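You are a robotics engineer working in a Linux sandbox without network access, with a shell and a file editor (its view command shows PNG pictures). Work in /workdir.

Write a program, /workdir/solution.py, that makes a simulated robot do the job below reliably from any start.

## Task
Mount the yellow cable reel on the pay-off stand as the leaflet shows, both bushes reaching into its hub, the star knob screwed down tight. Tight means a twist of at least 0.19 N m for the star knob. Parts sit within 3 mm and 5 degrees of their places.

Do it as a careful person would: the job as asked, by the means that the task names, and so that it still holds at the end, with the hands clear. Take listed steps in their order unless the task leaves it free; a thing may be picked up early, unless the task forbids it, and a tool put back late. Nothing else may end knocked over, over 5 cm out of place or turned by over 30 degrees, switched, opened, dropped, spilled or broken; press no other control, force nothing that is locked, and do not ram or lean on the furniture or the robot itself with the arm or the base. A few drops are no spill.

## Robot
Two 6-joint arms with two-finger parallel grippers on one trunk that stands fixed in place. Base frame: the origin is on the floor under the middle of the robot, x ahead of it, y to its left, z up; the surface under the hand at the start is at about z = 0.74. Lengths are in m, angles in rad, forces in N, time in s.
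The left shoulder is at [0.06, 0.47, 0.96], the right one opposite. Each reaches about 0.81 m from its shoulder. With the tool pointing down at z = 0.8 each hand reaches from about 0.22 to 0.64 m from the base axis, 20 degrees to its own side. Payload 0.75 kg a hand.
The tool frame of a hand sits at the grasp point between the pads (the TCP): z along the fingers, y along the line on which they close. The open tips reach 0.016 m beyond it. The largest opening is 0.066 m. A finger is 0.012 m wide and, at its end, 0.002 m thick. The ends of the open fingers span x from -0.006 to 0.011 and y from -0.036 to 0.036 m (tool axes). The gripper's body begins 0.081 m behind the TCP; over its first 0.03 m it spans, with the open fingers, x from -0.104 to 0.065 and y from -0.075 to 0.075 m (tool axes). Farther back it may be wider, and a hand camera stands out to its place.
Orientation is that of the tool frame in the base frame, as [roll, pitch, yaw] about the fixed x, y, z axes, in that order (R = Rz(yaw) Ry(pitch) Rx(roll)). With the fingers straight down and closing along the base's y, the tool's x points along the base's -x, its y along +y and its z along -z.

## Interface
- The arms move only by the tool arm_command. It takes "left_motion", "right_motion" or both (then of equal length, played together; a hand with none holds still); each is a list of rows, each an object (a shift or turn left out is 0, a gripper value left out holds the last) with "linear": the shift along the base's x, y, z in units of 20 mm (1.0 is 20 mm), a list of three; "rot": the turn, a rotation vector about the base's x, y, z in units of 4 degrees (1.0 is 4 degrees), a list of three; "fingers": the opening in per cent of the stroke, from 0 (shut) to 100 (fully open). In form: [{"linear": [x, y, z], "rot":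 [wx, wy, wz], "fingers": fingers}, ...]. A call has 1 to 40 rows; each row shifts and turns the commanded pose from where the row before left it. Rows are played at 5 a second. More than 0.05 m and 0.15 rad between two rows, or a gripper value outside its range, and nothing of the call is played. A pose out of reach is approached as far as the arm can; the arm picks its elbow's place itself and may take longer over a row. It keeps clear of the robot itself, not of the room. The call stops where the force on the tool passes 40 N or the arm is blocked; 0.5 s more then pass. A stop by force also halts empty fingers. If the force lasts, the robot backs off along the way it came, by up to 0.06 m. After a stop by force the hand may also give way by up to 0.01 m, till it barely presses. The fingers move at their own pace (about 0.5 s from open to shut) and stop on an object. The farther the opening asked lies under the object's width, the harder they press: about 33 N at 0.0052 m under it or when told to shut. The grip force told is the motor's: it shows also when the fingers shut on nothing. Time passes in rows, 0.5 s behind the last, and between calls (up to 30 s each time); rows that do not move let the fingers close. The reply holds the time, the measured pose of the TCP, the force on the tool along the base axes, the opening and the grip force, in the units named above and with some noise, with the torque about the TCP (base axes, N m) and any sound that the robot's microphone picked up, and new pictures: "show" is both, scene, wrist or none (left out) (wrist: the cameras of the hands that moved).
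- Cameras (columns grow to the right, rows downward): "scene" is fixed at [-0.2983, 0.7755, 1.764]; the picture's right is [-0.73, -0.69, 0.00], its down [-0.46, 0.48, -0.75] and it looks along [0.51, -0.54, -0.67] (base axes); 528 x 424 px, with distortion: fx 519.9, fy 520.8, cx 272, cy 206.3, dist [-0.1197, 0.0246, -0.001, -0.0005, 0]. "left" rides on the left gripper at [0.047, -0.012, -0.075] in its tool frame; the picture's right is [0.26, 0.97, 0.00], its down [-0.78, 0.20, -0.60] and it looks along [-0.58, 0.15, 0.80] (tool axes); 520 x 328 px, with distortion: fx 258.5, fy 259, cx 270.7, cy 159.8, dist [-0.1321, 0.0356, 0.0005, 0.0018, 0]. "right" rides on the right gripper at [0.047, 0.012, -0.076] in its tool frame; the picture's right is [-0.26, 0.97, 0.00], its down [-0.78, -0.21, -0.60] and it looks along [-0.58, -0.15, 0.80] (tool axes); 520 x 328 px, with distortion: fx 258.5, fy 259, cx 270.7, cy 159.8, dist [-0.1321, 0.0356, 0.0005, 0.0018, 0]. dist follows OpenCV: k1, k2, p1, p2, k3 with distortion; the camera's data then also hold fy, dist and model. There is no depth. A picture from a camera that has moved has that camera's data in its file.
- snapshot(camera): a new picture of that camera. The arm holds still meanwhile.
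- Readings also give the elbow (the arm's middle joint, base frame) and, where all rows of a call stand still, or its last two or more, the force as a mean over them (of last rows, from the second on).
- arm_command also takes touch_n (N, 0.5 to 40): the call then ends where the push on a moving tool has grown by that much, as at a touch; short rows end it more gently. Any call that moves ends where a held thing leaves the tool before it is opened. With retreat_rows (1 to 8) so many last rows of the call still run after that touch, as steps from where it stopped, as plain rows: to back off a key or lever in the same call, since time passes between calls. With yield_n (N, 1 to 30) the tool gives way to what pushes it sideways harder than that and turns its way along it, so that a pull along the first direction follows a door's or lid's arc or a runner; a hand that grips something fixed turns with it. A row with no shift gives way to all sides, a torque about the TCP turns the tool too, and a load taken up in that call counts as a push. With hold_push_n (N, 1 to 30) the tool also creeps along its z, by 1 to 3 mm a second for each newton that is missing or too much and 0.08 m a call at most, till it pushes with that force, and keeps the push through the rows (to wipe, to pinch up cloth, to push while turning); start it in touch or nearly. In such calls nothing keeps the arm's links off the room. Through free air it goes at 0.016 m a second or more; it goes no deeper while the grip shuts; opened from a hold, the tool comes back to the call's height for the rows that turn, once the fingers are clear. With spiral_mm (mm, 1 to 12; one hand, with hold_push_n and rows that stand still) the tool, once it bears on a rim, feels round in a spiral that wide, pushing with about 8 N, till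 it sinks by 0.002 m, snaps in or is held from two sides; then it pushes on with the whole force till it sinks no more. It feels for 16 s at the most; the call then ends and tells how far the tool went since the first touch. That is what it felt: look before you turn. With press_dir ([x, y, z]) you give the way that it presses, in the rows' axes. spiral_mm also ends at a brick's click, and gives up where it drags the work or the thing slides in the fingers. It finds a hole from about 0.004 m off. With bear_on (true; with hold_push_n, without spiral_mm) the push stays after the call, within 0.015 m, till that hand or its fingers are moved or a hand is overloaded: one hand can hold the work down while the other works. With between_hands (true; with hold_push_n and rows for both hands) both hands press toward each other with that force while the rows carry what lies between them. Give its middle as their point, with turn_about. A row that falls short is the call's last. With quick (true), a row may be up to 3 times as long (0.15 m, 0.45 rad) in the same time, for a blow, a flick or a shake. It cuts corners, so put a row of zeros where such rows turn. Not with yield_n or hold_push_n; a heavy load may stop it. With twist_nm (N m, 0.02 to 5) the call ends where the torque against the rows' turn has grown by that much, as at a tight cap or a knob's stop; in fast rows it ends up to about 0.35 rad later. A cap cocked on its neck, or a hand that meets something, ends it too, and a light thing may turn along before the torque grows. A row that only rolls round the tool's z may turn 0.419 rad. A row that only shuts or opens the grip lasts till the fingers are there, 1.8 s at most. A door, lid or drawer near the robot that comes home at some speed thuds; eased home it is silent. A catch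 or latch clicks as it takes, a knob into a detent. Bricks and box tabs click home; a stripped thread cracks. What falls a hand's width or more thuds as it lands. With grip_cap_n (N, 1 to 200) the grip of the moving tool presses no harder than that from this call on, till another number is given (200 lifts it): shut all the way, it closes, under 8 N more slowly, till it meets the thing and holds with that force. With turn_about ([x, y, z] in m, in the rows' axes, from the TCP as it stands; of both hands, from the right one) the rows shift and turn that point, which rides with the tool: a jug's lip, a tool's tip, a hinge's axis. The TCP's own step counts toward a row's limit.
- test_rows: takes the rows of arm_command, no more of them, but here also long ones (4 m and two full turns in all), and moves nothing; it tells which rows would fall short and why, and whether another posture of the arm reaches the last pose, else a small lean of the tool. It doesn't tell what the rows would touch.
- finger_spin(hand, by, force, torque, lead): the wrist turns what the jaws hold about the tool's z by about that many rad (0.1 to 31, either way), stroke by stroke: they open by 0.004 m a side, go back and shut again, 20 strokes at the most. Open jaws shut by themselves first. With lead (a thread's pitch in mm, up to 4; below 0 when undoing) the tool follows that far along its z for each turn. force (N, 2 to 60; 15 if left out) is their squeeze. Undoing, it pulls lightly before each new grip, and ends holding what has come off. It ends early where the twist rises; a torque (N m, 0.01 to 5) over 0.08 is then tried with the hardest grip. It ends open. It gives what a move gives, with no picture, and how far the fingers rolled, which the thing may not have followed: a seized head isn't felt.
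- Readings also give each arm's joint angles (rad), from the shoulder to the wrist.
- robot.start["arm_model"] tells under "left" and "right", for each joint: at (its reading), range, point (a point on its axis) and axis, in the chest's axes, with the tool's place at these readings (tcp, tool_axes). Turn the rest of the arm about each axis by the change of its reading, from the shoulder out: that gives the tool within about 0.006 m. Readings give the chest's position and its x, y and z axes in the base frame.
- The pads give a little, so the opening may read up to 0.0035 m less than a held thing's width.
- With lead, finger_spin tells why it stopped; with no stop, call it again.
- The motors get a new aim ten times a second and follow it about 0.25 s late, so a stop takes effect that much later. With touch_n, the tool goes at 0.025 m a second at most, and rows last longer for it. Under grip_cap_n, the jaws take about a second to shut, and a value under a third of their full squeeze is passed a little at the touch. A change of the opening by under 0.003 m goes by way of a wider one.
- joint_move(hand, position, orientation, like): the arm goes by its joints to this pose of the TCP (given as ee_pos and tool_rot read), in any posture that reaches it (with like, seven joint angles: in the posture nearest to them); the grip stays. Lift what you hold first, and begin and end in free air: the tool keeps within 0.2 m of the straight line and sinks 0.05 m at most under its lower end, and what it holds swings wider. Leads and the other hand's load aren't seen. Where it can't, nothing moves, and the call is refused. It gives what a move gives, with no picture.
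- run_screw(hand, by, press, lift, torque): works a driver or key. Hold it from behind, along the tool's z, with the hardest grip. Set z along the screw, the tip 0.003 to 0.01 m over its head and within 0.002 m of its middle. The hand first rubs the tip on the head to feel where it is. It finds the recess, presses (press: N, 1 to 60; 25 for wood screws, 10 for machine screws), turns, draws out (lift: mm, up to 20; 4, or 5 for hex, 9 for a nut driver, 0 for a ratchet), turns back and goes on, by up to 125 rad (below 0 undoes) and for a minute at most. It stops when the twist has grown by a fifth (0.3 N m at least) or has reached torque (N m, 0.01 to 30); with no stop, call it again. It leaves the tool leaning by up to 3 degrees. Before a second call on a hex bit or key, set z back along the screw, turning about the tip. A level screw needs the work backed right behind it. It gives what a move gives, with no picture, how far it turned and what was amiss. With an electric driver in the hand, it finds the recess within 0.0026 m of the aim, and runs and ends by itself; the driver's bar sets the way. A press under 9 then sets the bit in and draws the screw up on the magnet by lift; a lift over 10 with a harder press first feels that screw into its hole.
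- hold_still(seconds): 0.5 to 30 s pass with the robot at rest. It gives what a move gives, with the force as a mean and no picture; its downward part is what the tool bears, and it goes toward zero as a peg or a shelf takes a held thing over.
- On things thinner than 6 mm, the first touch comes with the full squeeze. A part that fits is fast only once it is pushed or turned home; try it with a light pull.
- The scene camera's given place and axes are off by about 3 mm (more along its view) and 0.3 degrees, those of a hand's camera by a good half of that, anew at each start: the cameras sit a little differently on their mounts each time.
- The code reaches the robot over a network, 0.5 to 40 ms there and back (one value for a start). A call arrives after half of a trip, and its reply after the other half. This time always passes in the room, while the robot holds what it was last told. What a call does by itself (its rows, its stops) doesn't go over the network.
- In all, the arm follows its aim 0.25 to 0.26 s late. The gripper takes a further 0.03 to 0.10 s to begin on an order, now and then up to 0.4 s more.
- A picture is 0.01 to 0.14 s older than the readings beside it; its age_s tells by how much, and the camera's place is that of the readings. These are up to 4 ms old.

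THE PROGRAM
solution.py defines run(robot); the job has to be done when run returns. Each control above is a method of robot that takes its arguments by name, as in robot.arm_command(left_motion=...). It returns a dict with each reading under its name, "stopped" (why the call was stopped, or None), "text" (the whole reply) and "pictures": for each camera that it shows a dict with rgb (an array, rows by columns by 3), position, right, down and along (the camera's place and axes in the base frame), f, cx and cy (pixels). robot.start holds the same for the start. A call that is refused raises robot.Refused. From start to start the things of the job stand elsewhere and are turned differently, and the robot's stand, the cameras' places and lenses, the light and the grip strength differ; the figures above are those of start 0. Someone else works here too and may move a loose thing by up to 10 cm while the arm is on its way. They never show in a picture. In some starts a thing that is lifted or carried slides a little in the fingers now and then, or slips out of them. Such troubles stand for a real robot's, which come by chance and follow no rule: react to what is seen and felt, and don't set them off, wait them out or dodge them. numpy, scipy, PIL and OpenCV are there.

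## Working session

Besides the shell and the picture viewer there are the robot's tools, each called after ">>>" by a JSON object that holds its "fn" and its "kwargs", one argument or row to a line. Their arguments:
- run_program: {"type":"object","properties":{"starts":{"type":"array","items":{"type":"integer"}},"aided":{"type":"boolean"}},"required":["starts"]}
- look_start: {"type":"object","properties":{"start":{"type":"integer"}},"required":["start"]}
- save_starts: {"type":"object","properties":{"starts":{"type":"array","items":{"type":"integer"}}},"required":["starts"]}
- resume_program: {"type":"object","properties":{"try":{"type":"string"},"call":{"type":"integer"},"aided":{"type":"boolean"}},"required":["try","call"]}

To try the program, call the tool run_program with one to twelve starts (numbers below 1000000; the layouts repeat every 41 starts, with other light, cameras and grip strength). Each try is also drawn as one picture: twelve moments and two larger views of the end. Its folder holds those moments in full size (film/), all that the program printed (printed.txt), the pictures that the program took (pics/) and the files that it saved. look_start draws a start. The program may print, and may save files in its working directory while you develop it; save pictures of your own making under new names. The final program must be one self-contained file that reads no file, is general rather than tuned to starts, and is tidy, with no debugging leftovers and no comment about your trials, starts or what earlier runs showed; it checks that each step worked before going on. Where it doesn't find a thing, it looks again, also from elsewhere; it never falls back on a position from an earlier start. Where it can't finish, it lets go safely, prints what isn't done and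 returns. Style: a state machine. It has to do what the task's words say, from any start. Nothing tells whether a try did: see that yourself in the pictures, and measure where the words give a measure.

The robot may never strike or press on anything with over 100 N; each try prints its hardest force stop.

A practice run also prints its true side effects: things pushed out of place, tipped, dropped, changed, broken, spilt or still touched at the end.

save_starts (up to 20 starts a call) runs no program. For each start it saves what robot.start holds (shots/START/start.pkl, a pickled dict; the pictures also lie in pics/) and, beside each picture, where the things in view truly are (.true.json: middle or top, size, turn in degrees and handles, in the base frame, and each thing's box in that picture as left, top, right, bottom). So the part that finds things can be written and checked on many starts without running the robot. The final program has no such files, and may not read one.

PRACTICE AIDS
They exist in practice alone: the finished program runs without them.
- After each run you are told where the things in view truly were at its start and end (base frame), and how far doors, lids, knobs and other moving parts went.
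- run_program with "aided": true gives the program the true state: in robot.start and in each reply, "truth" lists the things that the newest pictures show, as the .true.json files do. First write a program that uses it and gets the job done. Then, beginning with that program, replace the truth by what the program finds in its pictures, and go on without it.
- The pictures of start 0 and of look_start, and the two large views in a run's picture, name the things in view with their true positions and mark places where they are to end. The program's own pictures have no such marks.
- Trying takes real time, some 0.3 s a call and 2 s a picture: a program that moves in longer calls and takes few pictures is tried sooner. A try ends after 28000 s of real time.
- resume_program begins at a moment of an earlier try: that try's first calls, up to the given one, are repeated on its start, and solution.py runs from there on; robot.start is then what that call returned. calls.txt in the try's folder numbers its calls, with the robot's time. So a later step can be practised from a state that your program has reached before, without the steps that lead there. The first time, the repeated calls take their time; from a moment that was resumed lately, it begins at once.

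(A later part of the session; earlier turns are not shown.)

```bash
cd /workdir; cat src/70_job.py
```

```text
# ---------------------------------------------------------------- the job

# Where a hand looks for the stand: x, and y toward its own side.
STAND_SEARCH = [(0.44, 0.0), (0.40, 0.15), (0.55, -0.08), (0.32, -0.08), (0.55, 0.2)]
# Distance, turn and lean of the pictures of the stand that calibrate an arm.
STAND_VIEWS = [(0.30, -35, 0), (0.30, 35, 0), (0.30, 0, -20), (0.27, 0, 25), (0.24, 0, 0)]
# Rounds of pictures of the table: x, y toward the hand's own side, distance, turn and lean.
TABLE_VIEWS = [[(0.27, 0.12, 0.33, 0, -20), (0.55, 0.28, 0.33, 0, 0), (0.40, 0.32, 0.40, 0, -10)],
               [(0.33, 0.48, 0.33, 0, -15), (0.55, 0.50, 0.35, 0, 0), (0.60, 0.12, 0.35, 0, 0),
                (0.42, 0.0, 0.38, 0, -5), (0.25, 0.0, 0.33, 0, -15), (0.36, 0.22, 0.30, 40, -10)]]
# Turn and lean of close pictures of a part that lies anyhow; the first three with a free sight are taken.
CLOSE_VIEWS = [(-45, -10), (45, -10), (0, 25), (70, 15), (-70, 15), (0, -30), (100, -5), (-100, -5)]
# Heights of a held part's underside: over the stud's tip, round the stud, and of the reel when let go.
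HOVER, ON_STUD, REEL_RELEASE = Stand.top + 6 * MM, Stand.top - 13 * MM, 57 * MM
# The knob's underside when it has dropped over the stud's tip, and the limit below which it has.
KNOB_STARTED, KNOB_SUNK = Stand.top - 4 * MM, Stand.top - 1.5 * MM
KNOB_PULL = 4
# The twist at which the knob is left, as the motors read it with their own friction.
TIGHT_TWIST = 0.6
MOST_TROUBLES, MOST_ATTEMPTS = 14, 36


class Job:
    """The state machine: each state is a method that returns the next state, or None at the end.

    at first        calibrate -> survey -> choose
    each part       choose -> approach -> pick -> carry -> thread -> check -> judge -> choose
    a new grip      pick -> put_down -> choose, or search if the part was tipped over
    the reel        thread -> seat_reel -> check
    the upper bush  judge -> jiggle -> check, if it stays on the rim of the hub
    the spring      carry -> thread_spring -> check
    the star knob   carry -> start_knob <-> try_knob -> screw <-> tighten -> inspect
    a trouble       recover -> on with the held part, or check, or search -> choose or judge; at last give_up
    """

    def __init__(self, robot):
        self.robot = robot
        self.arms = [Arm(robot, "left"), Arm(robot, "right")]
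        self.room = Room(Calibration(self.arms), make_parts())
        self.reel, self.knob = self.room.parts[2], self.room.parts[5]
        self.arm, self.plan, self.held, self.strokes = self.arms[0], None, None, None
        # Where the other hand sees the held part over the spindle, less where its own arm has it.
        self.offset = np.zeros(3)
        self.views, self.troubles, self.attempts, self.setbacks = [], 0, 0, 0

    def run(self, state):
        while state is not None:
            try:
                state = state()
            except (Trouble, self.robot.Refused) as trouble:
                print(f"Trouble: {trouble}.")
                self.troubles += 1
                spent = self.troubles > MOST_TROUBLES or self.attempts > MOST_ATTEMPTS
                state = self.give_up if spent else self.recover

    def count_attempt(self):
        self.attempts += 1
        if self.attempts > MOST_ATTEMPTS:
            raise Trouble("too many attempts")

    @property
    def next_part(self):
        return next(part for part in self.room.parts if not part.mounted)

    @property
    def part(self):
        return self.plan.part if self.plan else self.next_part

    @property
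    def watcher(self):
        return self.arms[self.arm is self.arms[0]]

    # ------------------------------------------------------------ looking

    def park(self, arm):
        travel(self.room, arm, make_pose([0.30, arm.chain.shoulder[1], 1.0], tool_axes(0.0)), speed=0.24)

    def look_at(self, arm, target, distance, turn, lean):
        """A picture of the target, or None if the hand cannot get there."""
        goal = viewpoint(arm, np.asarray(target), distance, turn * DEG, lean * DEG)
        if goal is None:
            return None
        travel(self.room, arm, goal, speed=0.24)
        return arm.look()

    def examine(self, place):
        """Look at a place from three sides; tells whether the part lies there, and notes how."""
        def in_sight(turn, lean):
            goal = viewpoint(arm, place, 0.26, turn * DEG, lean * DEG)
            if goal is None or self.room.clearance(arm, goal, FULL_OPENING) < 5 * MM:
                return False
            sight = np.linspace(place, apply(goal, arm.told_mount[:3, 3]), 40)[5:]
            return self.room.distance(sight, self.part).min() > 3 * MM

        arm = self.arm = min(self.arms, key=lambda arm: arm.radius(place))
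        self.park(self.watcher)
        views = [self.look_at(arm, place, 0.26, *way) for way in [way for way in CLOSE_VIEWS if in_sight(*way)][:3]]
        return len(views) > 1 and self.room.make_out(views, self.part, place)

    def look_in_hand(self):
        """Find how the held part sits between the fingers; a spring does not stand out from the spindle."""
        view, body = self.arm.look(), self.part.body
        self.check_hold()
        if body is SPRING and self.room.on_spindle(self.held_pose()):
            return
        guess, spread = self.arm.pose @ self.held, body.spread(4, 3, 3, 3)
        fit = align(view, body, guess, spread, (8, 5, 3, 2, 1.5, 1.5))
        if fit.support < 0.7:
            wide = align(view, body, guess, 2 * spread, (22, 14, 8, 5, 3, 2, 1.5))
            fit = max(fit, wide, key=lambda fit: fit.count)
        if body is SPRING:
            # Its ragged outline tells the direction in which it lies, but not its distance or tilt.
            expected, seen = body.middle(guess) - view.eye, body.middle(fit.pose) - view.eye
            fit.pose = nudged(guess, np.r_[0, 0, 0, seen * (seen @ expected) / (seen @ seen) - expected])
        if fit.support > 0.5:
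            self.held = inverse(self.arm.pose) @ fit.pose

    def holds(self):
        return self.held is not None and abs(self.arm.opening - self.part.width) < 5 * MM

    def carries(self):
        """Whether the part has come up from where it lay and is still held."""
        return self.holds() and self.part.pose is None

    def check_hold(self):
        if not self.holds():
            raise Trouble(f"the {self.part.name} is not in the fingers")

    def watch(self, poses=()):
        """A picture of the spindle from the free hand, placed by the stand as it shows there.

        Returns it with the test for what the working hand and the parts in these poses hide.
        """
        def hidden(points, parts=()):
            to_tool = inverse(self.arm.pose)
            covered = behind_fingers(apply(to_tool, view.eye), apply(to_tool, points), self.arm.opening, 2 * MM)
            for body, pose in parts:
                covered |= body.crossings(apply(inverse(pose), view.eye), apply(inverse(pose), points), 3 * MM)[0]
            return covered

        stack = [(part.body, part.pose) for part in self.room.parts if part.mounted] + list(poses)
        for distance, turn in ((0.34, 0), (0.38, 15), (0.38, -15)):
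            view = self.look_at(self.watcher, self.room.foot + 0.05 * UP, distance, turn, 22)
            fit = view and fit_stand(view, self.room.stand, bare=False, hidden=lambda points: hidden(points, stack))
            if fit:
                view.shift(self.room.stand @ inverse(fit.pose))
                return view, hidden
        raise Trouble("the stand does not show")

    def find_on_spindle(self, part):
        """The pose of a part that sits on the spindle, at its seat or higher up, or None."""
        seat = raised(self.room.stand, part.seat)
        view, hidden = self.watch([(part.body, seat)])
        if part.body is SPRING:
            return seat if spring_seated(view, seat) else None
        play = 3 if part.body is REEL else 0.7
        best = None
        for height in np.arange(part.seat, Stand.top, 4 * MM):
            guess = raised(self.room.stand, height)
            if part.body.symmetry:
                guess = search(view, part.body, guess, 1 * MM, hidden)
            fit = align(view, part.body, guess, part.body.spread(3, play, play, 2.5), (4, 3, 2, 1.5, 1.5), hidden)
            if fit.support < 0.7 and fit.position[2] < seat[2, 3] - 3 * MM:
                continue
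            if fit.support > 0.5 and (best is None or fit.count > best.count):
                best = fit
            if fit.support > 0.7:
                break
        return best and best.pose

    # ------------------------------------------------------------ over the spindle

    def over_spindle(self, height, turn=0.0):
        """The tool's pose that holds the part on the spindle's axis with its underside at this height."""
        place = self.room.foot + UP * height - self.offset
        return holding(self.held, upright(place), self.arm.bearing(self.room.foot) + turn)

    def held_pose(self):
        return nudged(self.arm.pose @ self.held, np.r_[0, 0, 0, self.offset])

    def held_height(self):
        return self.held_pose()[2, 3] - TABLE_Z

    def threaded(self):
        return self.room.on_spindle(self.held_pose()) and self.held_height() < KNOB_SUNK

    def centre(self, height, within):
        """Bring the held part onto the spindle's axis while the other hand watches from the side.

        Along the line on which they close, the fingers fix a small part's place better than a picture.
        """
        arm, body = self.arm, self.part.body
        spread = body.spread(2, 3, 3 if body is REEL else 0.1, 3)
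        for _ in range(4):
            arm.settle(self.over_spindle(height), 0.6 * within, 2 * MM, self.held)
            self.check_hold()
            view, hidden = self.watch([(body, self.held_pose())])
            fit = align(view, body, self.held_pose(), spread, (7, 5, 3, 2, 1.5, 1.5), hidden,
                        arm.bearing(self.room.foot))
            if fit.support < 0.45:
                return
            self.offset = fit.position - (arm.pose @ self.held)[:3, 3]
            if level_distance(fit.position, self.room.foot) < within:
                return

    def lower_to(self, height):
        """Lower the held part along the spindle until it bears on something; tells whether it got down."""
        arm = self.arm
        for _ in range(3):
            arm.move(self.over_spindle(height), 0.025, rest=1, free=False, touch_n=25)
            self.check_hold()
            if self.held_height() < height + 7 * MM:
                return True
            if arm.stopped or arm.force[2] > BEARING_FORCE:
                break
            arm.aim = arm.joints + arm.lead()
        return False

    def feel_for_bore(self):
        self.arm.command([{}] * 5, hold_push_n=6, spiral_mm=4, press_dir=[0, 0, -1])
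        self.check_hold()

    def lower_past(self, edge):
        """Lower the held part past an edge of the spindle at this height.

        Where it catches, it is lifted and aimed anew, a little toward the arm, because an arm
        that presses down gives way outward; the last try is by feel.
        """
        arm, above = self.arm, edge + 7 * MM
        for inward in (0.0, 1 * MM, 2 * MM):
            if inward:
                arm.move(self.over_spindle(above), 0.025, free=False)
                self.look_in_hand()
                self.centre(above, 1.5 * MM)
                self.offset = self.offset + inward * heading(arm.bearing(self.room.foot))
                arm.settle(self.over_spindle(above), 0.6 * MM, 3 * MM, self.held, tries=3)
            if self.lower_to(edge - 13 * MM):
                return
        self.feel_for_bore()
        self.look_in_hand()
        if self.held_height() > edge - 5 * MM:
            raise Trouble(f"the {self.part.name} is caught on the spindle")

    def centre_on_stud(self):
        """Push the held spring to both ends of its play; tells whether it is round the stud."""
        outward, ends = heading(self.arm.bearing(self.room.foot)), []
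        for way in (outward, -outward):
            self.arm.command([{}] * 10, hold_push_n=3, press_dir=way.tolist())
            self.check_hold()
            ends.append((self.held_pose()[:3, 3] - self.room.foot) @ outward)
        self.offset = self.offset - np.mean(ends) * outward
        return ends[0] - ends[1] < 18 * MM

    def release_height(self):
        """The lowest height on the spindle at which the hand has room to let the part go."""
        for height in np.arange(self.part.seat + 2 * MM, Stand.top - 25 * MM, 2 * MM):
            tool = self.over_spindle(height)
            gap = self.room.clearance(self.arm, tool, self.part.opening, self.part)
            if gap > 3 * MM and self.arm.reaches(tool):
                break
        return height

    def let_go(self, opening):
        """Open the fingers and lift the hand clear."""
        arm, grasp = self.arm, self.arm.pose
        arm.grip(opening)
        self.held, arm.laden = None, False
        arm.rise(raised(grasp, max(TABLE_Z + CARRY + 25 * MM - grasp[2, 3], 0.03)), 0.1)

    # ------------------------------------------------------------ states

    def calibrate(self):
        """Find the stand, and each arm's errors from several pictures of it."""
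        calibration = self.room.calibration = Calibration(self.arms)
        self.views = []
        self.park(self.arms[1])
        for arm in self.arms:
            for x, y in STAND_SEARCH:
                view = self.look_at(arm, [x, y * np.sign(arm.chain.shoulder[1]), TABLE_Z + 0.02], 0.36, 0, 10)
                guess = view and Map([view]).stand()
                fit = guess is not None and fit_stand(view, guess, rough=True)
                if fit:
                    break
            else:
                raise Trouble(f"the {arm.side} hand does not find the stand")
            calibration.add(view, fit)
            self.views.append(view)
            for distance, turn, lean in STAND_VIEWS:
                view = self.look_at(arm, self.room.foot + 0.02 * UP, distance, turn, lean)
                fit = view and fit_stand(view, self.room.stand, rough=calibration.count(arm) < 2)
                if fit:
                    calibration.add(view, fit)
                    self.views.append(view)
            if calibration.count(arm) < 4:
                raise Trouble(f"the {arm.side} hand sees too little of the stand")
            self.views += self.look_round(arm, TABLE_VIEWS[0])
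        return self.survey

    def look_round(self, arm, places):
        """Pictures of the table on this arm's side; the arm ends parked."""
        side = np.sign(arm.chain.shoulder[1])
        views = [self.look_at(arm, [x, y * side, TABLE_Z], distance, turn * side, lean)
                 for x, y, distance, turn, lean in places]
        self.park(arm)
        return list(filter(None, views))

    def survey(self):
        """Find the leaflet and the parts, with more pictures if one is missing."""
< truncated lines 311-344 >
...ext part."""
        self.plan = None
        if self.part.pose is None:
            return self.search
        self.count_attempt()
        self.plan = make_plan(self.room, self.arms, self.part)
        self.arm, self.setbacks = self.plan.grip.arm, 0
        return self.approach

    def approach(self):
        """Look at the part from close by."""
        part, grip = self.part, self.plan.grip
        self.park(self.watcher)
        travel(self.room, self.arm, part.backed_off(part.grasp_in(part.pose, grip.yaw, grip.lean)))
        fit = locate(self.arm.look(), part.body, part.pose, 22 * MM)
        if fit.support < 0.5:
            raise Trouble(f"the {part.name} is not where it was")
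        shift, tilt = level_distance(fit.position, part.pose[:3, 3]), tilt_of(inverse(part.pose) @ fit.pose)
        part.pose = fit.pose
        return self.pick if shift < 6 * MM and tilt < 6 * DEG else self.choose

    def pick(self):
        """Grip the part and lift it a little."""
        part, arm, (_, _, lean, yaw) = self.part, self.arm, self.plan.grip
        if part.body is KNOB:
            yaw += knob_grip_turn(part.pose, yaw)
        grasp = part.grasp_in(part.pose, yaw, lean)
        ready = nudged(grasp, np.r_[0, 0, 0, 28 * MM * (UP if tilt_of(part.pose) < LEVEL else part.pose[:3, 2])])
        arm.move(ready, 0.08, fingers=part.opening)
        arm.settle(ready, 1 * MM, 3 * MM)
        arm.move(grasp, 0.04, rest=1)
        if arm.pose[2, 3] > grasp[2, 3] + 6 * MM:
            raise Trouble(f"the fingers do not get down to the {part.name}")
        arm.settle(grasp, 1 * MM, 1 * MM, tries=2)
        arm.ease_off()
        arm.grip(0.0, grip_cap_n=200)
        self.held, self.offset = inverse(arm.pose) @ part.pose, np.zeros(3)
        self.check_hold()
        part.lifted, arm.laden = True, part.body is REEL
        if self.onward() in (self.carry, self.put_down):
            arm.move(raised(arm.pose, 30 * MM), 0.06)
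        part.pose = None
        self.look_in_hand()
        return self.onward()

    def onward(self):
        """The state that goes on with the held part; a reel or knob on the spindle is not lifted off."""
        if self.part is self.reel and self.threaded():
            return self.seat_reel
        if self.part.body is KNOB and self.room.on_spindle(self.held_pose()) and self.held_height() < HOVER - 3 * MM:
            return self.try_knob
        return self.carry if self.plan.stop is None else self.put_down

    def put_down(self):
        """Set the part on the table for the next grip; one that is set on its rim is looked at again."""
        part, arm, stop = self.part, self.arm, self.plan.stop

        def above(height):
            return holding(self.held, raised(stop, height), self.plan.stop_yaw)

        travel(self.room, arm, above(30 * MM), part, self.held)
        self.look_in_hand()
        arm.move(above(8 * MM), 0.04)
        arm.settle(above(8 * MM), 3 * MM, 2 * MM, self.held, tries=2)
        arm.move(above(0.0), 0.015, rest=1, free=False)
        self.check_hold()
        place = arm.pose @ self.held
        if tilt_of(stop) > LEVEL:
            self.let_go(FULL_OPENING)
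            return self.search
        part.pose, part.lifted = upright([*place[:2, 3], TABLE_Z], yaw_of(place)), False
        self.let_go(part.opening)
        return self.choose

    def carry(self):
        """Bring the part over the spindle."""
        travel(self.room, self.arm, self.over_spindle(CARRY), self.part, self.held)
        self.look_in_hand()
        self.arm.move(self.over_spindle(HOVER + 3 * MM), 0.04)
        return {KNOB: self.start_knob, SPRING: self.thread_spring}.get(self.part.body, self.thread)

    def thread(self):
        """Lower the part down the spindle and let it go at or just over its seat."""
        if self.part.body is REEL:
            self.arm.settle(self.over_spindle(HOVER), 1.5 * MM, 3 * MM, self.held)
            self.lower_to(REEL_RELEASE + 8 * MM)
            return self.seat_reel
        self.centre(HOVER, 1.2 * MM)
        self.lower_past(Stand.top)
        if self.held_height() > Stand.shoulder - 5 * MM:
            self.arm.settle(self.over_spindle(ON_STUD), 0.8 * MM, 3 * MM, self.held, tries=3)
            self.lower_past(Stand.shoulder)
        self.lower_to(self.release_height())
        self.let_go(self.part.opening)
        return self.check

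    def thread_spring(self):
        """Bring the spring, which does not stand out from the spindle, to its seat by feel."""
        arm = self.arm
        for shift in (0.0, 8 * MM, -8 * MM):
            self.offset = shift * heading(arm.bearing(self.room.foot))
            arm.settle(self.over_spindle(HOVER), 0.8 * MM, 2 * MM, self.held)
            if self.lower_to(ON_STUD) and self.centre_on_stud():
                break
            arm.move(raised(arm.pose, HOVER + 3 * MM - self.held_height()), 0.025, free=False)
        else:
            raise Trouble("the spring does not go over the stud")
        arm.settle(self.over_spindle(ON_STUD), 0.8 * MM, 3 * MM, self.held, tries=3)
        if not self.lower_to(self.release_height()):
            self.feel_for_bore()
        if self.held_height() > Stand.shoulder - 5 * MM:
            raise Trouble("the spring is caught on the spindle")
        self.let_go(self.part.opening)
        return self.check

    def seat_reel(self):
        """Centre the reel just over the neck of the lower bush and let it down onto it."""
        self.centre(REEL_RELEASE, 0.8 * MM)
        self.let_go(self.reel.opening)
        return self.check

    def check(self):
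        """Look for the part on the spindle, with the other hand too if need be."""
        part = self.part
        part.lie(part.bodies[0], raised(self.room.stand, part.seat))
        for arm in (self.arm, self.watcher):
            self.arm = arm
            self.park(arm)
            pose = self.find_on_spindle(part)
            if pose is not None:
                part.pose = pose
                return self.judge
        print(f"The {part.name} is not on the spindle.")
        return self.search

    def judge(self):
        """See whether the part on the spindle sits in its seat; one that is stuck higher up is taken again."""
        part = self.part
        height = part.pose[2, 3] - TABLE_Z
        if part is self.knob:
            return self.screw if height < KNOB_SUNK else self.choose
        part.mounted = height < part.seat + 2.5 * MM and tilt_of(part.pose) < 4 * DEG
        print(f"The {part.name} is {'mounted' if part.mounted else 'stuck above its seat'}.")
        if part.mounted:
            part.pose = raised(self.room.stand, part.seat)
        elif part.body is NECK_DOWN_BUSH and height < self.reel.seat + REEL.height + 2 * MM and self.setbacks < 4:
            return self.jiggle
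        return self.choose

    def jiggle(self):
        """Move the reel to and fro by its flange, farther each time, so that the upper bush drops into its hub."""
        self.count_attempt()
        sway = min(5 + 1.5 * self.setbacks, 8) * MM
        self.setbacks += 1
        arm, grasp = plan_flange_grasp(self.room, self.arms, self.reel)
        self.arm = arm
        self.park(self.watcher)
        travel(self.room, arm, raised(grasp, 0.09))
        arm.move(raised(grasp, 30 * MM), 0.06, fingers=FLANGE_OPENING)
        arm.settle(raised(grasp, 30 * MM), 1 * MM, 3 * MM)
        arm.move(grasp, 0.03, rest=1)
        arm.settle(grasp, 1.5 * MM, 1.5 * MM, tries=3)
        arm.grip(0.0)
        if abs(arm.opening - 36 * MM) > 5 * MM:
            raise Trouble("the reel's flange is not between the fingers")
        middle = arm.pose
        for angle in np.array([0, 180, 45, 225, 90, 270, 135, 315]) * DEG:
            arm.move(nudged(middle, np.r_[0, 0, 0, heading(angle) * sway]), 0.008, free=False)
        arm.move(middle, 0.008, free=False)
        self.let_go(FLANGE_OPENING + 3 * MM)
        return self.check

    def start_knob(self):
        """Feel the knob onto the stud and give it the first part of a turn."""
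        arm = self.arm
        self.centre(HOVER - 2 * MM, 0.9 * MM)
        self.feel_for_bore()
        self.park(self.watcher)
        path = [self.over_spindle(self.held_height(), -turn * DEG) for turn in range(5, 91, 5)]
        arm.follow(list(takewhile(lambda tool: arm.reaches(tool, 40 * DEG), path)), rest=1, free=False)
        return self.try_knob

    def try_knob(self):
        """Pull the knob lightly; it is let go only if its thread holds."""
        arm, before = self.arm, self.held_height()
        arm.command([{}] * 12, hold_push_n=KNOB_PULL, press_dir=[0, 0, 1])
        self.check_hold()
        if self.held_height() < before + 2 * MM:
            self.knob.pose = raised(self.room.stand, KNOB_STARTED)
            self.let_go(FULL_OPENING)
            return self.screw
        arm.move(raised(arm.pose, max(HOVER + 3 * MM - self.held_height(), 0)), 0.03, free=False)
        self.count_attempt()
        self.setbacks += 1
        if self.setbacks > 4:
            raise Trouble("the star knob does not go onto its stud")
        arm.move(self.over_spindle(HOVER + 3 * MM), 0.04)
        self.look_in_hand()
        return self.start_knob

    def stroke(self, last, **options):
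        """Turn the hand round the knob's axis from where it is to this turn."""
        first = self.hand_turn()
        turns = np.linspace(first, last, int(abs(last - first) / PATH_TURN) + 2)[1:]
        self.arm.follow([self.knob_grasp(turn) for turn in turns], **options)

    def knob_grasp(self, turn):
        return knob_grasp(self.knob, self.strokes, self.knob.pose[:3, 3], turn)

    def hand_turn(self):
        return wrapped(yaw_of(self.arm.pose) + np.pi - self.arm.bearing(self.knob.pose[:3, 3]))

    def look_at_knob(self):
        """With the open fingers round the knob, find its place and its lobes as this hand sees them."""
        fit = locate(self.arm.look(), KNOB, self.knob.pose, 5 * MM)
        if fit.support < 0.5:
            raise Trouble("the star knob does not show between the fingers")
        self.knob.pose = upright(fit.position, yaw_of(fit.pose))

    def screw(self):
        """Turn the knob down stroke by stroke, with a light grip, until its twist rises."""
        self.count_attempt()
        self.strokes = plan_strokes(self.room, self.arms, self.knob)
        arm, _, half = self.strokes
        self.arm = arm
        self.park(self.watcher)
        travel(self.room, arm, raised(self.knob_grasp(0.0), 25 * MM))
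        self.look_at_knob()
        arm.move(self.knob_grasp(0.0), 0.05)
        turned = 0.0
        while turned < 8 * 2 * np.pi:
            self.stroke(half)
            arm.settle(self.knob_grasp(half), 1.2 * MM, 2.5 * MM, tries=2)
            self.stroke(-half, fingers=0.0, free=False, twist_nm=0.2, grip_cap_n=15)
            gripped, ended, turn = abs(arm.opening - self.knob.width) < 6 * MM, arm.stopped, half - self.hand_turn()
            arm.grip(self.knob.opening)
            if not gripped:
                raise Trouble("the star knob is not between the fingers")
            turned += turn
            self.knob.pose[2, 3] = max(self.knob.pose[2, 3] - 1.5 * MM * turn / (2 * np.pi), TABLE_Z + self.knob.seat)
            if ended:
                return self.tighten
        raise Trouble("the star knob turns without getting tight")

    def tighten(self):
        """With the hardest grip, turn the knob on in small steps until it is tight."""
        arm, half = self.arm, min(self.strokes.half, 60 * DEG)
        self.stroke(half - 15 * DEG)
        self.look_at_knob()
        first = half - 15 * DEG + knob_grip_turn(self.knob.pose, yaw_of(arm.pose) + np.pi)
        self.stroke(first)
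        arm.settle(self.knob_grasp(first), 1 * MM, 2 * MM, tries=3)
        arm.grip(0.0, grip_cap_n=200)
        for turn in np.arange(first, -half, -2 * DEG)[1:]:
            arm.follow([self.knob_grasp(turn)], rest=1, free=False)
            if arm.torque[2] > TIGHT_TWIST or arm.stopped:
                break
        twist = arm.torque[2]
        self.let_go(FULL_OPENING)
        if twist > TIGHT_TWIST:
            print(f"The star knob is turned down with a twist of {twist:.2f} N m.")
            return self.inspect
        return self.screw

    def inspect(self):
        """See that the tight knob is right down, and clear the hands."""
        pose = self.find_on_spindle(self.knob)
        if pose is None or pose[2, 3] > TABLE_Z + self.knob.seat + 2.5 * MM:
            raise Trouble("the star knob is not down in its place")
        self.knob.mounted = True
        for arm in self.arms:
            self.park(arm)
        print("The reel is mounted and the star knob is tight.")
        return None

    def recover(self):
        """After a trouble, go on with a part that is still carried, or else look for it."""
        if self.room.table_top is None:
            return self.calibrate
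        self.arm.command([{}])
        if self.carries():
            self.setbacks += 1
            if self.plan.stop is not None:
                self.room.barred.append(self.plan.stop[:3, 3])
            if self.plan.stop is not None or self.setbacks > 2:
                self.plan_spare_place()
            return self.onward()
        at_spindle = self.room.on_spindle(self.part.pose) if self.part.pose is not None else (
            level_distance(self.arm.pose[:3, 3], self.room.foot) < 40 * MM)
        self.let_go(self.arm.opening + 10 * MM)
        return self.check if at_spindle else self.search

    def give_up(self):
        """Set down what is held, clear the hands and tell what is left to do."""
        steps = [self.set_aside] + [partial(self.park, arm) for arm in (self.arm, self.watcher)]
        for step in steps:
            try:
                step()
            except (Trouble, self.robot.Refused) as trouble:
                print(f"Trouble: {trouble}.")
        left = [part.name for part in self.room.parts if not part.mounted]
        print("Not done: " + (", ".join(left) or "clearing the hands") + ".")
        return None

    def set_aside(self):
        """Leave a held part on the spindle if it is threaded, or else on the table."""
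        if self.carries() and not self.threaded():
            self.plan_spare_place()
            self.put_down()
        elif self.held is not None:
            self.let_go(self.part.opening)

    def plan_spare_place(self):
        """Change the plan so that the held part is put down at a free place."""
        for place in free_places(self.room, self.part, [self.arm]):
            grip = best_grip(self.room, self.arm, self.part, place, self.plan.grip.lean, MARGINS[1], taking=False)
            if grip:
                self.plan = self.plan._replace(stop=place, stop_yaw=grip.yaw)
                return
        raise Trouble(f"there is no room to put the {self.part.name} down")


def run(robot):
    job = Job(robot)
    job.run(job.calibrate)
```

```bash
cd /workdir; sed -n 305,350p src/70_job.py; cat src/40_find.py
```

```text
                 for x, y, distance, turn, lean in places]
        self.park(arm)
        return list(filter(None, views))

    def survey(self):
        """Find the leaflet and the parts, with more pictures if one is missing."""
        parts = self.room.parts
        if len(self.room.take_in(self.views, parts)) < len(parts):
            for arm in self.arms:
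                self.views += self.look_round(arm, TABLE_VIEWS[1])
            self.room.take_in(self.views, parts)
        self.views = []
        return self.choose

    def search(self):
        """Look for a part that is not where it was: round its last place first, then all over the table."""
        part = self.part
        near = [*(self.arm.pose if part.pose is None else part.pose)[:2, 3], TABLE_Z]
        part.pose = None
        self.park(self.watcher)
        views = list(filter(None, [self.look_at(self.arm, near, 0.38, turn, -5) for turn in (-35, 35)]))
        examined = []
        for places in ([], *TABLE_VIEWS):
            for arm in (self.arm, self.watcher) if places else ():
                views += self.look_round(arm, places)
            if part in self.room.take_in(views, self.room.parts if places else [part]):
                if part.lifted:
                    self.examine(part.body.middle(part.pose))
                return self.choose
            for place in self.room.likely_places(views, part)[:2]:
                if all(np.linalg.norm(place - other) > 15 * MM for other in examined):
                    examined.append(place)
                    if self.examine(place):
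                        level = tilt_of(part.pose) < LEVEL and not part.upside_down
                        return self.judge if level and self.room.on_spindle(part.pose) else self.choose
        print(f"The {part.name} is nowhere to be seen.")
        return self.give_up

    def choose(self):
        """Plan the way of the next part."""
        self.plan = None
        if self.part.pose is None:
            return self.search
        self.count_attempt()
        self.plan = make_plan(self.room, self.arms, self.part)
        self.arm, self.setbacks = self.plan.grip.arm, 0

# ---------------------------------------------------------------- finding things

CELL = 2.5 * MM
MAP_X, MAP_Y = np.arange(0.10, 0.90 - CELL / 2, CELL), np.arange(-0.70, 0.70 - CELL / 2, CELL)


def level_grid(xs, ys, height):
    return np.stack(np.meshgrid(xs, ys, [TABLE_Z + height], indexing="ij"), -1)[:, :, 0]


def materials(view):
    """How much each pixel looks like each material, judged by its tint against the table's."""
    red, green, blue = cv2.split(np.log(view.rgb + 8))
    tints = cv2.merge([red - green, blue - green, (red + green + blue) / 3])
    probes = level_grid(np.arange(0.2, 0.66, 0.015), np.arange(-0.5, 0.5, 0.015), 0.0)
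    columns, rows = view.project(probes[view.shows(probes)]).astype(int).T
    samples = tints[rows, columns]
    if len(samples) < 40:
        return None
    bright = samples[samples[:, 2] > np.percentile(samples[:, 2], 85) - 0.35]
    warm = bright[bright[:, 0] - bright[:, 1] > np.percentile(bright[:, 0] - bright[:, 1], 75) - 0.05]
    red, blue, light = cv2.split(tints - np.median(warm, 0))
    plain = ramp(np.abs(red + 0.04), 0.17, 0.11)
    glare = ramp(view.rgb.min(2), 244, 251)
    return {"table": ramp(np.hypot(red, blue), 0.07, 0.04) * ramp(light, -0.6, -0.4),
            "green": ramp(red, -0.14, -0.22) * ramp(light, -0.1, -0.25),
            "cork": ramp(blue, -0.09, -0.17) * ramp(red, 0.06, 0.14) * ramp(red, 0.5, 0.35),
            "red": ramp(red, 0.3, 0.5) * ramp(blue, -0.15, -0.05),
            "white": np.maximum(ramp(blue - red, 0.04, 0.09) * ramp(light, -0.35, -0.15) * plain, glare),
            "steel": ramp(light, -0.1, -0.4) * ramp(blue - red, 0.0, 0.04) * plain,
            "black": ramp(light, -0.45, -0.7) * ramp(blue, 0.03, 0.09) * plain}


class Map:
    """The materials in some pictures, each laid onto the level plane where it is expected over a floor."""
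    heights = {"table": 0, "green": 10, "cork": 9, "red": 22, "white": 16, "steel": 12, "black": 64}

    def __init__(self, views, floor=0.0):
        self.floor = floor
        shape = (len(MAP_X), len(MAP_Y))
        sums = {name: np.zeros((*shape, 2), np.float32) for name in self.heights}
        coarse = [axis.reshape(-1, 4).mean(1) for axis in (MAP_X, MAP_Y)]
        for view in views:
            found, clear = materials(view), view.clear_pixels()
            for name, share in (found or {}).items():
                points = level_grid(*coarse, floor + self.heights[name] * MM)
                sight = view.eye - points
                sharpness = (0.3 * sight[..., 2] / (sight * sight).sum(-1)) ** 3
                pixels = cv2.resize(view.project(points).astype(np.float32), shape[::-1])
                sharpness = cv2.resize(sharpness.astype(np.float32), shape[::-1])
                laid = cv2.remap(cv2.merge([share * clear, clear]), pixels, None, cv2.INTER_LINEAR)
                sums[name] += laid * sharpness[..., None]
        self.share = {name: both[..., 0] / (both[..., 1] + 0.003) for name, both in sums.items()}
        self.seen = {name: both[..., 1] / (both[..., 1] + 0.003) for name, both in sums.items()}
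        self.ground = np.minimum(self.share["table"] + self.share["green"], 1)

    @staticmethod
    def mean(layer, region, reach):
        """For each cell, the layer's mean over the offsets (x, y) at which region holds."""
        ticks = np.arange(-round(reach / CELL), round(reach / CELL) + 1) * CELL
        kernel = region(*np.meshgrid(ticks, ticks, indexing="ij")).astype(np.float32)
        return cv2.filter2D(layer, -1, kernel / kernel.sum(), borderType=cv2.BORDER_CONSTANT)

    def ring_mean(self, layer, inner, outer):
        return self.mean(layer, lambda x, y: (np.hypot(x, y) >= inner) & (np.hypot(x, y) <= outer), outer)

    def box_mean(self, layer, yaw, xs, ys):
        """The mean over a turned box that spans xs and, on either side, ys."""
        def region(x, y):
            along, across = x * np.cos(yaw) + y * np.sin(yaw), np.abs(y * np.cos(yaw) - x * np.sin(yaw))
            return (along >= xs[0]) & (along <= xs[1]) & (across >= ys[0]) & (across <= ys[1])
        return self.mean(layer, region, np.hypot(np.abs(xs).max(), ys[1]))

    def peak(self, score, yaw=0.0):
        i, j = np.unravel_index(score.argmax(), score.shape)
        return score[i, j], upright([MAP_X[i], MAP_Y[j], TABLE_Z + self.floor], yaw)

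    def stand(self):
        """The rough pose of the green square plate, or None."""
        evidence = 2 * self.share["green"] - self.seen["green"]

        def best_at(yaw):
            inner, outer = Stand.half, Stand.half + 0.03
            fill, whole = (self.box_mean(evidence, yaw, (-half, half), (0, half)) for half in (inner, outer))
            spill = (whole * outer ** 2 - fill * inner ** 2) / (outer ** 2 - inner ** 2)
            return self.peak(np.minimum(fill, -1.5 * spill) + 0.3 * (fill - spill), yaw)

        score, pose = max(map(best_at, np.arange(-45, 45, 7.5) * DEG), key=lambda found: found[0])
        return pose if score > 0.55 else None

    def leaflet(self):
        """The pose of the leaflet, from the table in front of it and beside it, or None."""
        def best_at(yaw):
            front = self.box_mean(self.ground, yaw, (-0.03, 0), (0, Leaflet.half))
            foot = self.box_mean(self.ground, yaw, (0, 0.03), (0, Leaflet.half))
            sides = self.box_mean(self.ground, yaw, (0, 0.03), (Leaflet.half, Leaflet.half + 0.03))
            paper = self.box_mean(self.share["white"], yaw, (0, 0.05), (0, Leaflet.half))
            return self.peak((front - foot + 0.6 * sides) * ramp(paper, 0.1, 0.3), yaw)

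        pose = upright([0, 0, 0])
        for turns in (np.arange(-36, 37, 6), np.arange(-3, 4, 1.5)):
            score, pose = max(map(best_at, yaw_of(pose) + turns * DEG), key=lambda found: found[0])
        return pose if score > 0.7 else None

    def table_top(self):
        """The cells within the outline of the table, as far as it was seen."""
        bare = cv2.morphologyEx((self.share["table"] > 0.7).astype(np.uint8), cv2.MORPH_OPEN, np.ones((5, 5)))
        outlines = cv2.findContours(bare, cv2.RETR_EXTERNAL, cv2.CHAIN_APPROX_SIMPLE)[0]
        large = [outline for outline in outlines if cv2.contourArea(outline) * CELL ** 2 > 0.03]
        if large:
            cv2.fillConvexPoly(bare, cv2.convexHull(np.vstack(large)), 2)
        return cv2.erode((bare == 2).astype(np.uint8), np.ones((9, 9))) > 0

    def spots(self, body, free, alone=True):
        """The likeliest poses of a body among the free cells, with their scores; alone: with ground round it."""
        share = self.share[body.material]
        around = 1.3 * body.radius + np.array([3, 10]) * MM
        beside = self.ring_mean(share, *around)
        if body.pale:
            # In glare only its bore stands out.
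            beside = np.minimum(beside, self.ring_mean(share, 0, 6 * MM))
        score = self.ring_mean(share, *body.face) - beside
        ground = self.ring_mean(self.ground, *around) / (self.ring_mean(self.seen["table"], *around) + 0.01)
        score, spots = score * free * (ramp(ground, 0.2, 0.7) if alone else 1), []
        for _ in range(3):
            spots.append(self.peak(score))
            score = score * (level_distance(level_grid(MAP_X, MAP_Y, 0.0), spots[-1][1][:3, 3]) > 1.5 * body.radius)
        return spots


def locate(view, body, guess, reach):
    """Fit a body that stands within reach of the guess; if it looks large, its height and tilt too."""
    pose = search(view, body, guess, reach)
    if reach > 8 * MM:
        pose = search(view, body, pose, 3 * MM)
    fit = align(view, body, pose, body.spread(0.3, 3, 3, 1.5), (2, 1.5, 1.5))
    if fit.support < 0.8 and body.radius > 0.12 * np.linalg.norm(pose[:3, 3] - view.eye):
        others = [align(view, body, start, body.spread(2, 5, 5, 4), (12, 8, 5, 3, 2, 1.5, 1.5))
                  for start in (fit.pose, guess)]
        fit = max(fit, *others, key=lambda fit: fit.support * (fit.count > 20))
    return fit


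def confirm(views, body, guess):
    """The body's pose near the guess and its outline's support, from the three best views of it."""
    rim = apply(guess, ring(body.radius, body.height, 12)[0])
    worth = [view.shows(rim).mean() ** 3 / np.linalg.norm(view.eye - guess[:3, 3]) for view in views]
    fits = [locate(views[k], body, guess, 4 * MM + 0.36 * body.radius)
            for k in np.argsort(worth)[::-1][:3] if worth[k] > 0.5 * max(worth)]
    if not fits:
        return guess, 0.0
    return max(fits, key=lambda fit: fit.count).pose, np.mean([fit.support for fit in fits])


def attitudes(body):
    """Turns that sample how a body may lie; one on its side points toward the robot."""
    for tilt in np.arange(0, 91, 18) * DEG:
        count = int(20 * np.sin(tilt)) + 1
        for toward, yaw in product(np.arange(count) * 2 * np.pi / count, np.arange(0, body.symmetry + 1e-9, 0.27)):
            if tilt < 80 * DEG or np.cos(toward) < 0.01:
                yield rotation(heading(toward + np.pi / 2) * tilt) @ rotation(UP * yaw)


def merged(fits, guess):
    """The pose on which fits in several views agree."""
    floor = np.diag(np.r_[[1 * DEG] * 3, [0.7 * MM] * 3] ** 2)
    weights = [np.linalg.inv(np.linalg.inv(fit.information + np.eye(6) * 10) + floor) for fit in fits]
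    pull = sum(weight @ step_between(guess, fit.pose) for weight, fit in zip(weights, fits))
    return nudged(guess, np.linalg.solve(sum(weights), pull))


def fit_in_space(views, body, place):
    """The pose of a body that lies anyhow with its middle near this place, and its outline's support."""
    def best_shift(pose, reach, step):
        ticks = np.arange(-reach, reach + step / 2, step)
        shifts = np.stack(np.meshgrid(ticks, ticks, ticks), -1).reshape(-1, 3)
        score = sum(edge_scores(view, body, pose, shifts, step) for view in views)
        return score.max(), nudged(pose, np.r_[0, 0, 0, shifts[score.argmax()]])

    def about(middle, axes):
        return make_pose(middle - axes[:, 2] * body.height / 2, axes)

    def refined(pose):
        for spans in ((5, 3, 2), (3, 2, 1.5), (2, 1.5)):
            fits = [align(view, body, pose, [6 * DEG] * 3 + [2 * MM] * 3, spans) for view in views]
            pose = merged(fits, pose)
        fits = [align(view, body, pose, [0.5 * DEG] * 3 + [0.5 * MM] * 3, (2, 1.5)) for view in views]
        return pose, np.mean([fit.support for fit in fits])

    middle = body.middle(best_shift(about(place, np.eye(3)), 21 * MM, 3 * MM)[1])
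    guesses = sorted((best_shift(about(middle, axes), 7.5 * MM, 2.5 * MM) for axes in attitudes(body)),
                     key=lambda guess: -guess[0])
    return max((refined(pose) for _, pose in guesses[:4]), key=lambda found: found[1])


def fit_stand(view, guess, bare=True, rough=False, hidden=None):
    """The stand's pose as it appears in this picture, or None."""
    spread = [(1.5 if bare else 0.3) * DEG] * 3 + [6 * MM] * 3
    wide = [6 * DEG] * 3 + [0.03] * 3 if rough else spread
    fit = align(view, Stand(bare, GREEN), guess, wide, (20, 14, 9, 6, 4, 2.5) if rough else (8, 5, 3), hidden)
    if fit.support > 0.45:
        start = fit.pose if bare else nudged(guess, np.r_[0, 0, 0, fit.position - guess[:3, 3]])
        fit = align(view, Stand(bare, GREEN - 0.7 * BRIGHT), start, spread, (3, 2, 1.5, 1.5), hidden)
    return fit if fit.support > 0.55 and fit.count > 40 else None


def spring_seated(view, seat):
    """Whether both low flanks of the spring cover the smooth face of the bush in this pose."""
    toward = np.arctan2(*(view.eye - seat[:3, 3])[1::-1])

    def brightness(turns, radius, heights):
        points = seat[:3, 3] + heading(toward + turns * DEG)[:, None] * radius + UP * heights[:, None] * MM
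        return view.colours(view.project(points)).mean(2)

    flanks = [brightness(side * np.arange(55, 91, 5), 12.5 * MM, np.arange(1, 6.0)) for side in (1, -1)]
    faces = [brightness(side * np.arange(40, 101, 10), 20 * MM, np.zeros(1)) for side in (1, -1)]
    return all(np.abs(flank / np.median(face) - 1).mean() > 0.1 for flank, face in zip(flanks, faces))


class Calibration:
    """The stand's pose and both arms' errors, fitted to all sightings of the stand."""
    floor = np.diag(np.r_[[0.15 * DEG] * 3, [0.3 * MM] * 3] ** 2)

    def __init__(self, arms):
        self.arms, self.stand, self.sightings = arms, None, []

    def count(self, arm):
        return sum(sighting[0] is arm for sighting in self.sightings)

    def add(self, view, fit):
        """Take in a sighting and fit anew."""
        if self.stand is None:
            self.stand = upright([*fit.position[:2], TABLE_Z], yaw_of(fit.pose))
        turn = yaw_of(self.stand) - yaw_of(fit.pose)
        seen = fit.pose @ upright([0, 0, 0], turn - wrapped(turn, np.pi / 2))
        spread = np.linalg.inv(fit.information + np.eye(6) * 10) + self.floor
        weight = np.linalg.cholesky(np.linalg.inv(spread)).T
        self.sightings.append((view.arm, view.joints, view.pose, seen, weight))
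        self.refit()

    def refit(self):
        """Gauss-Newton steps over the stand's place and turn and the errors of both arms."""
        size = len(ERROR_SPREAD)

        def miss(sighting, x):
            arm, joints, assumed, seen, weight = sighting
            stand = nudged(self.stand, np.r_[0, 0, x[2], x[:2], 0])
            camera = arm.camera_at(joints, arm.errors + x[3:])
            return weight @ step_between(seen, assumed @ inverse(camera) @ stand)

        prior = np.r_[1, 1, 1, np.tile(1 / ERROR_SPREAD ** 2, len(self.arms))]
        for _ in range(3):
            normal = np.diag(prior)
            pull = -prior * np.concatenate([np.zeros(3)] + [arm.errors for arm in self.arms])
            for sighting in self.sightings:
                now = miss(sighting, np.zeros(3 + size))
                slopes = np.array([miss(sighting, e * 1e-6) - now for e in np.eye(3 + size)]).T / 1e-6
                own = np.r_[0:3, 3 + size * self.arms.index(sighting[0]) + np.arange(size)]
                trust = 1 / np.sqrt(1 + now @ now / 30)
                normal[np.ix_(own, own)] += trust * slopes.T @ slopes
                pull[own] -= trust * slopes.T @ now
            step = np.linalg.solve(normal, pull)
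            self.stand = nudged(self.stand, np.r_[0, 0, step[2], step[:2], 0])
            for arm, change in zip(self.arms, step[3:].reshape(-1, size)):
                arm.errors = arm.errors + change
```

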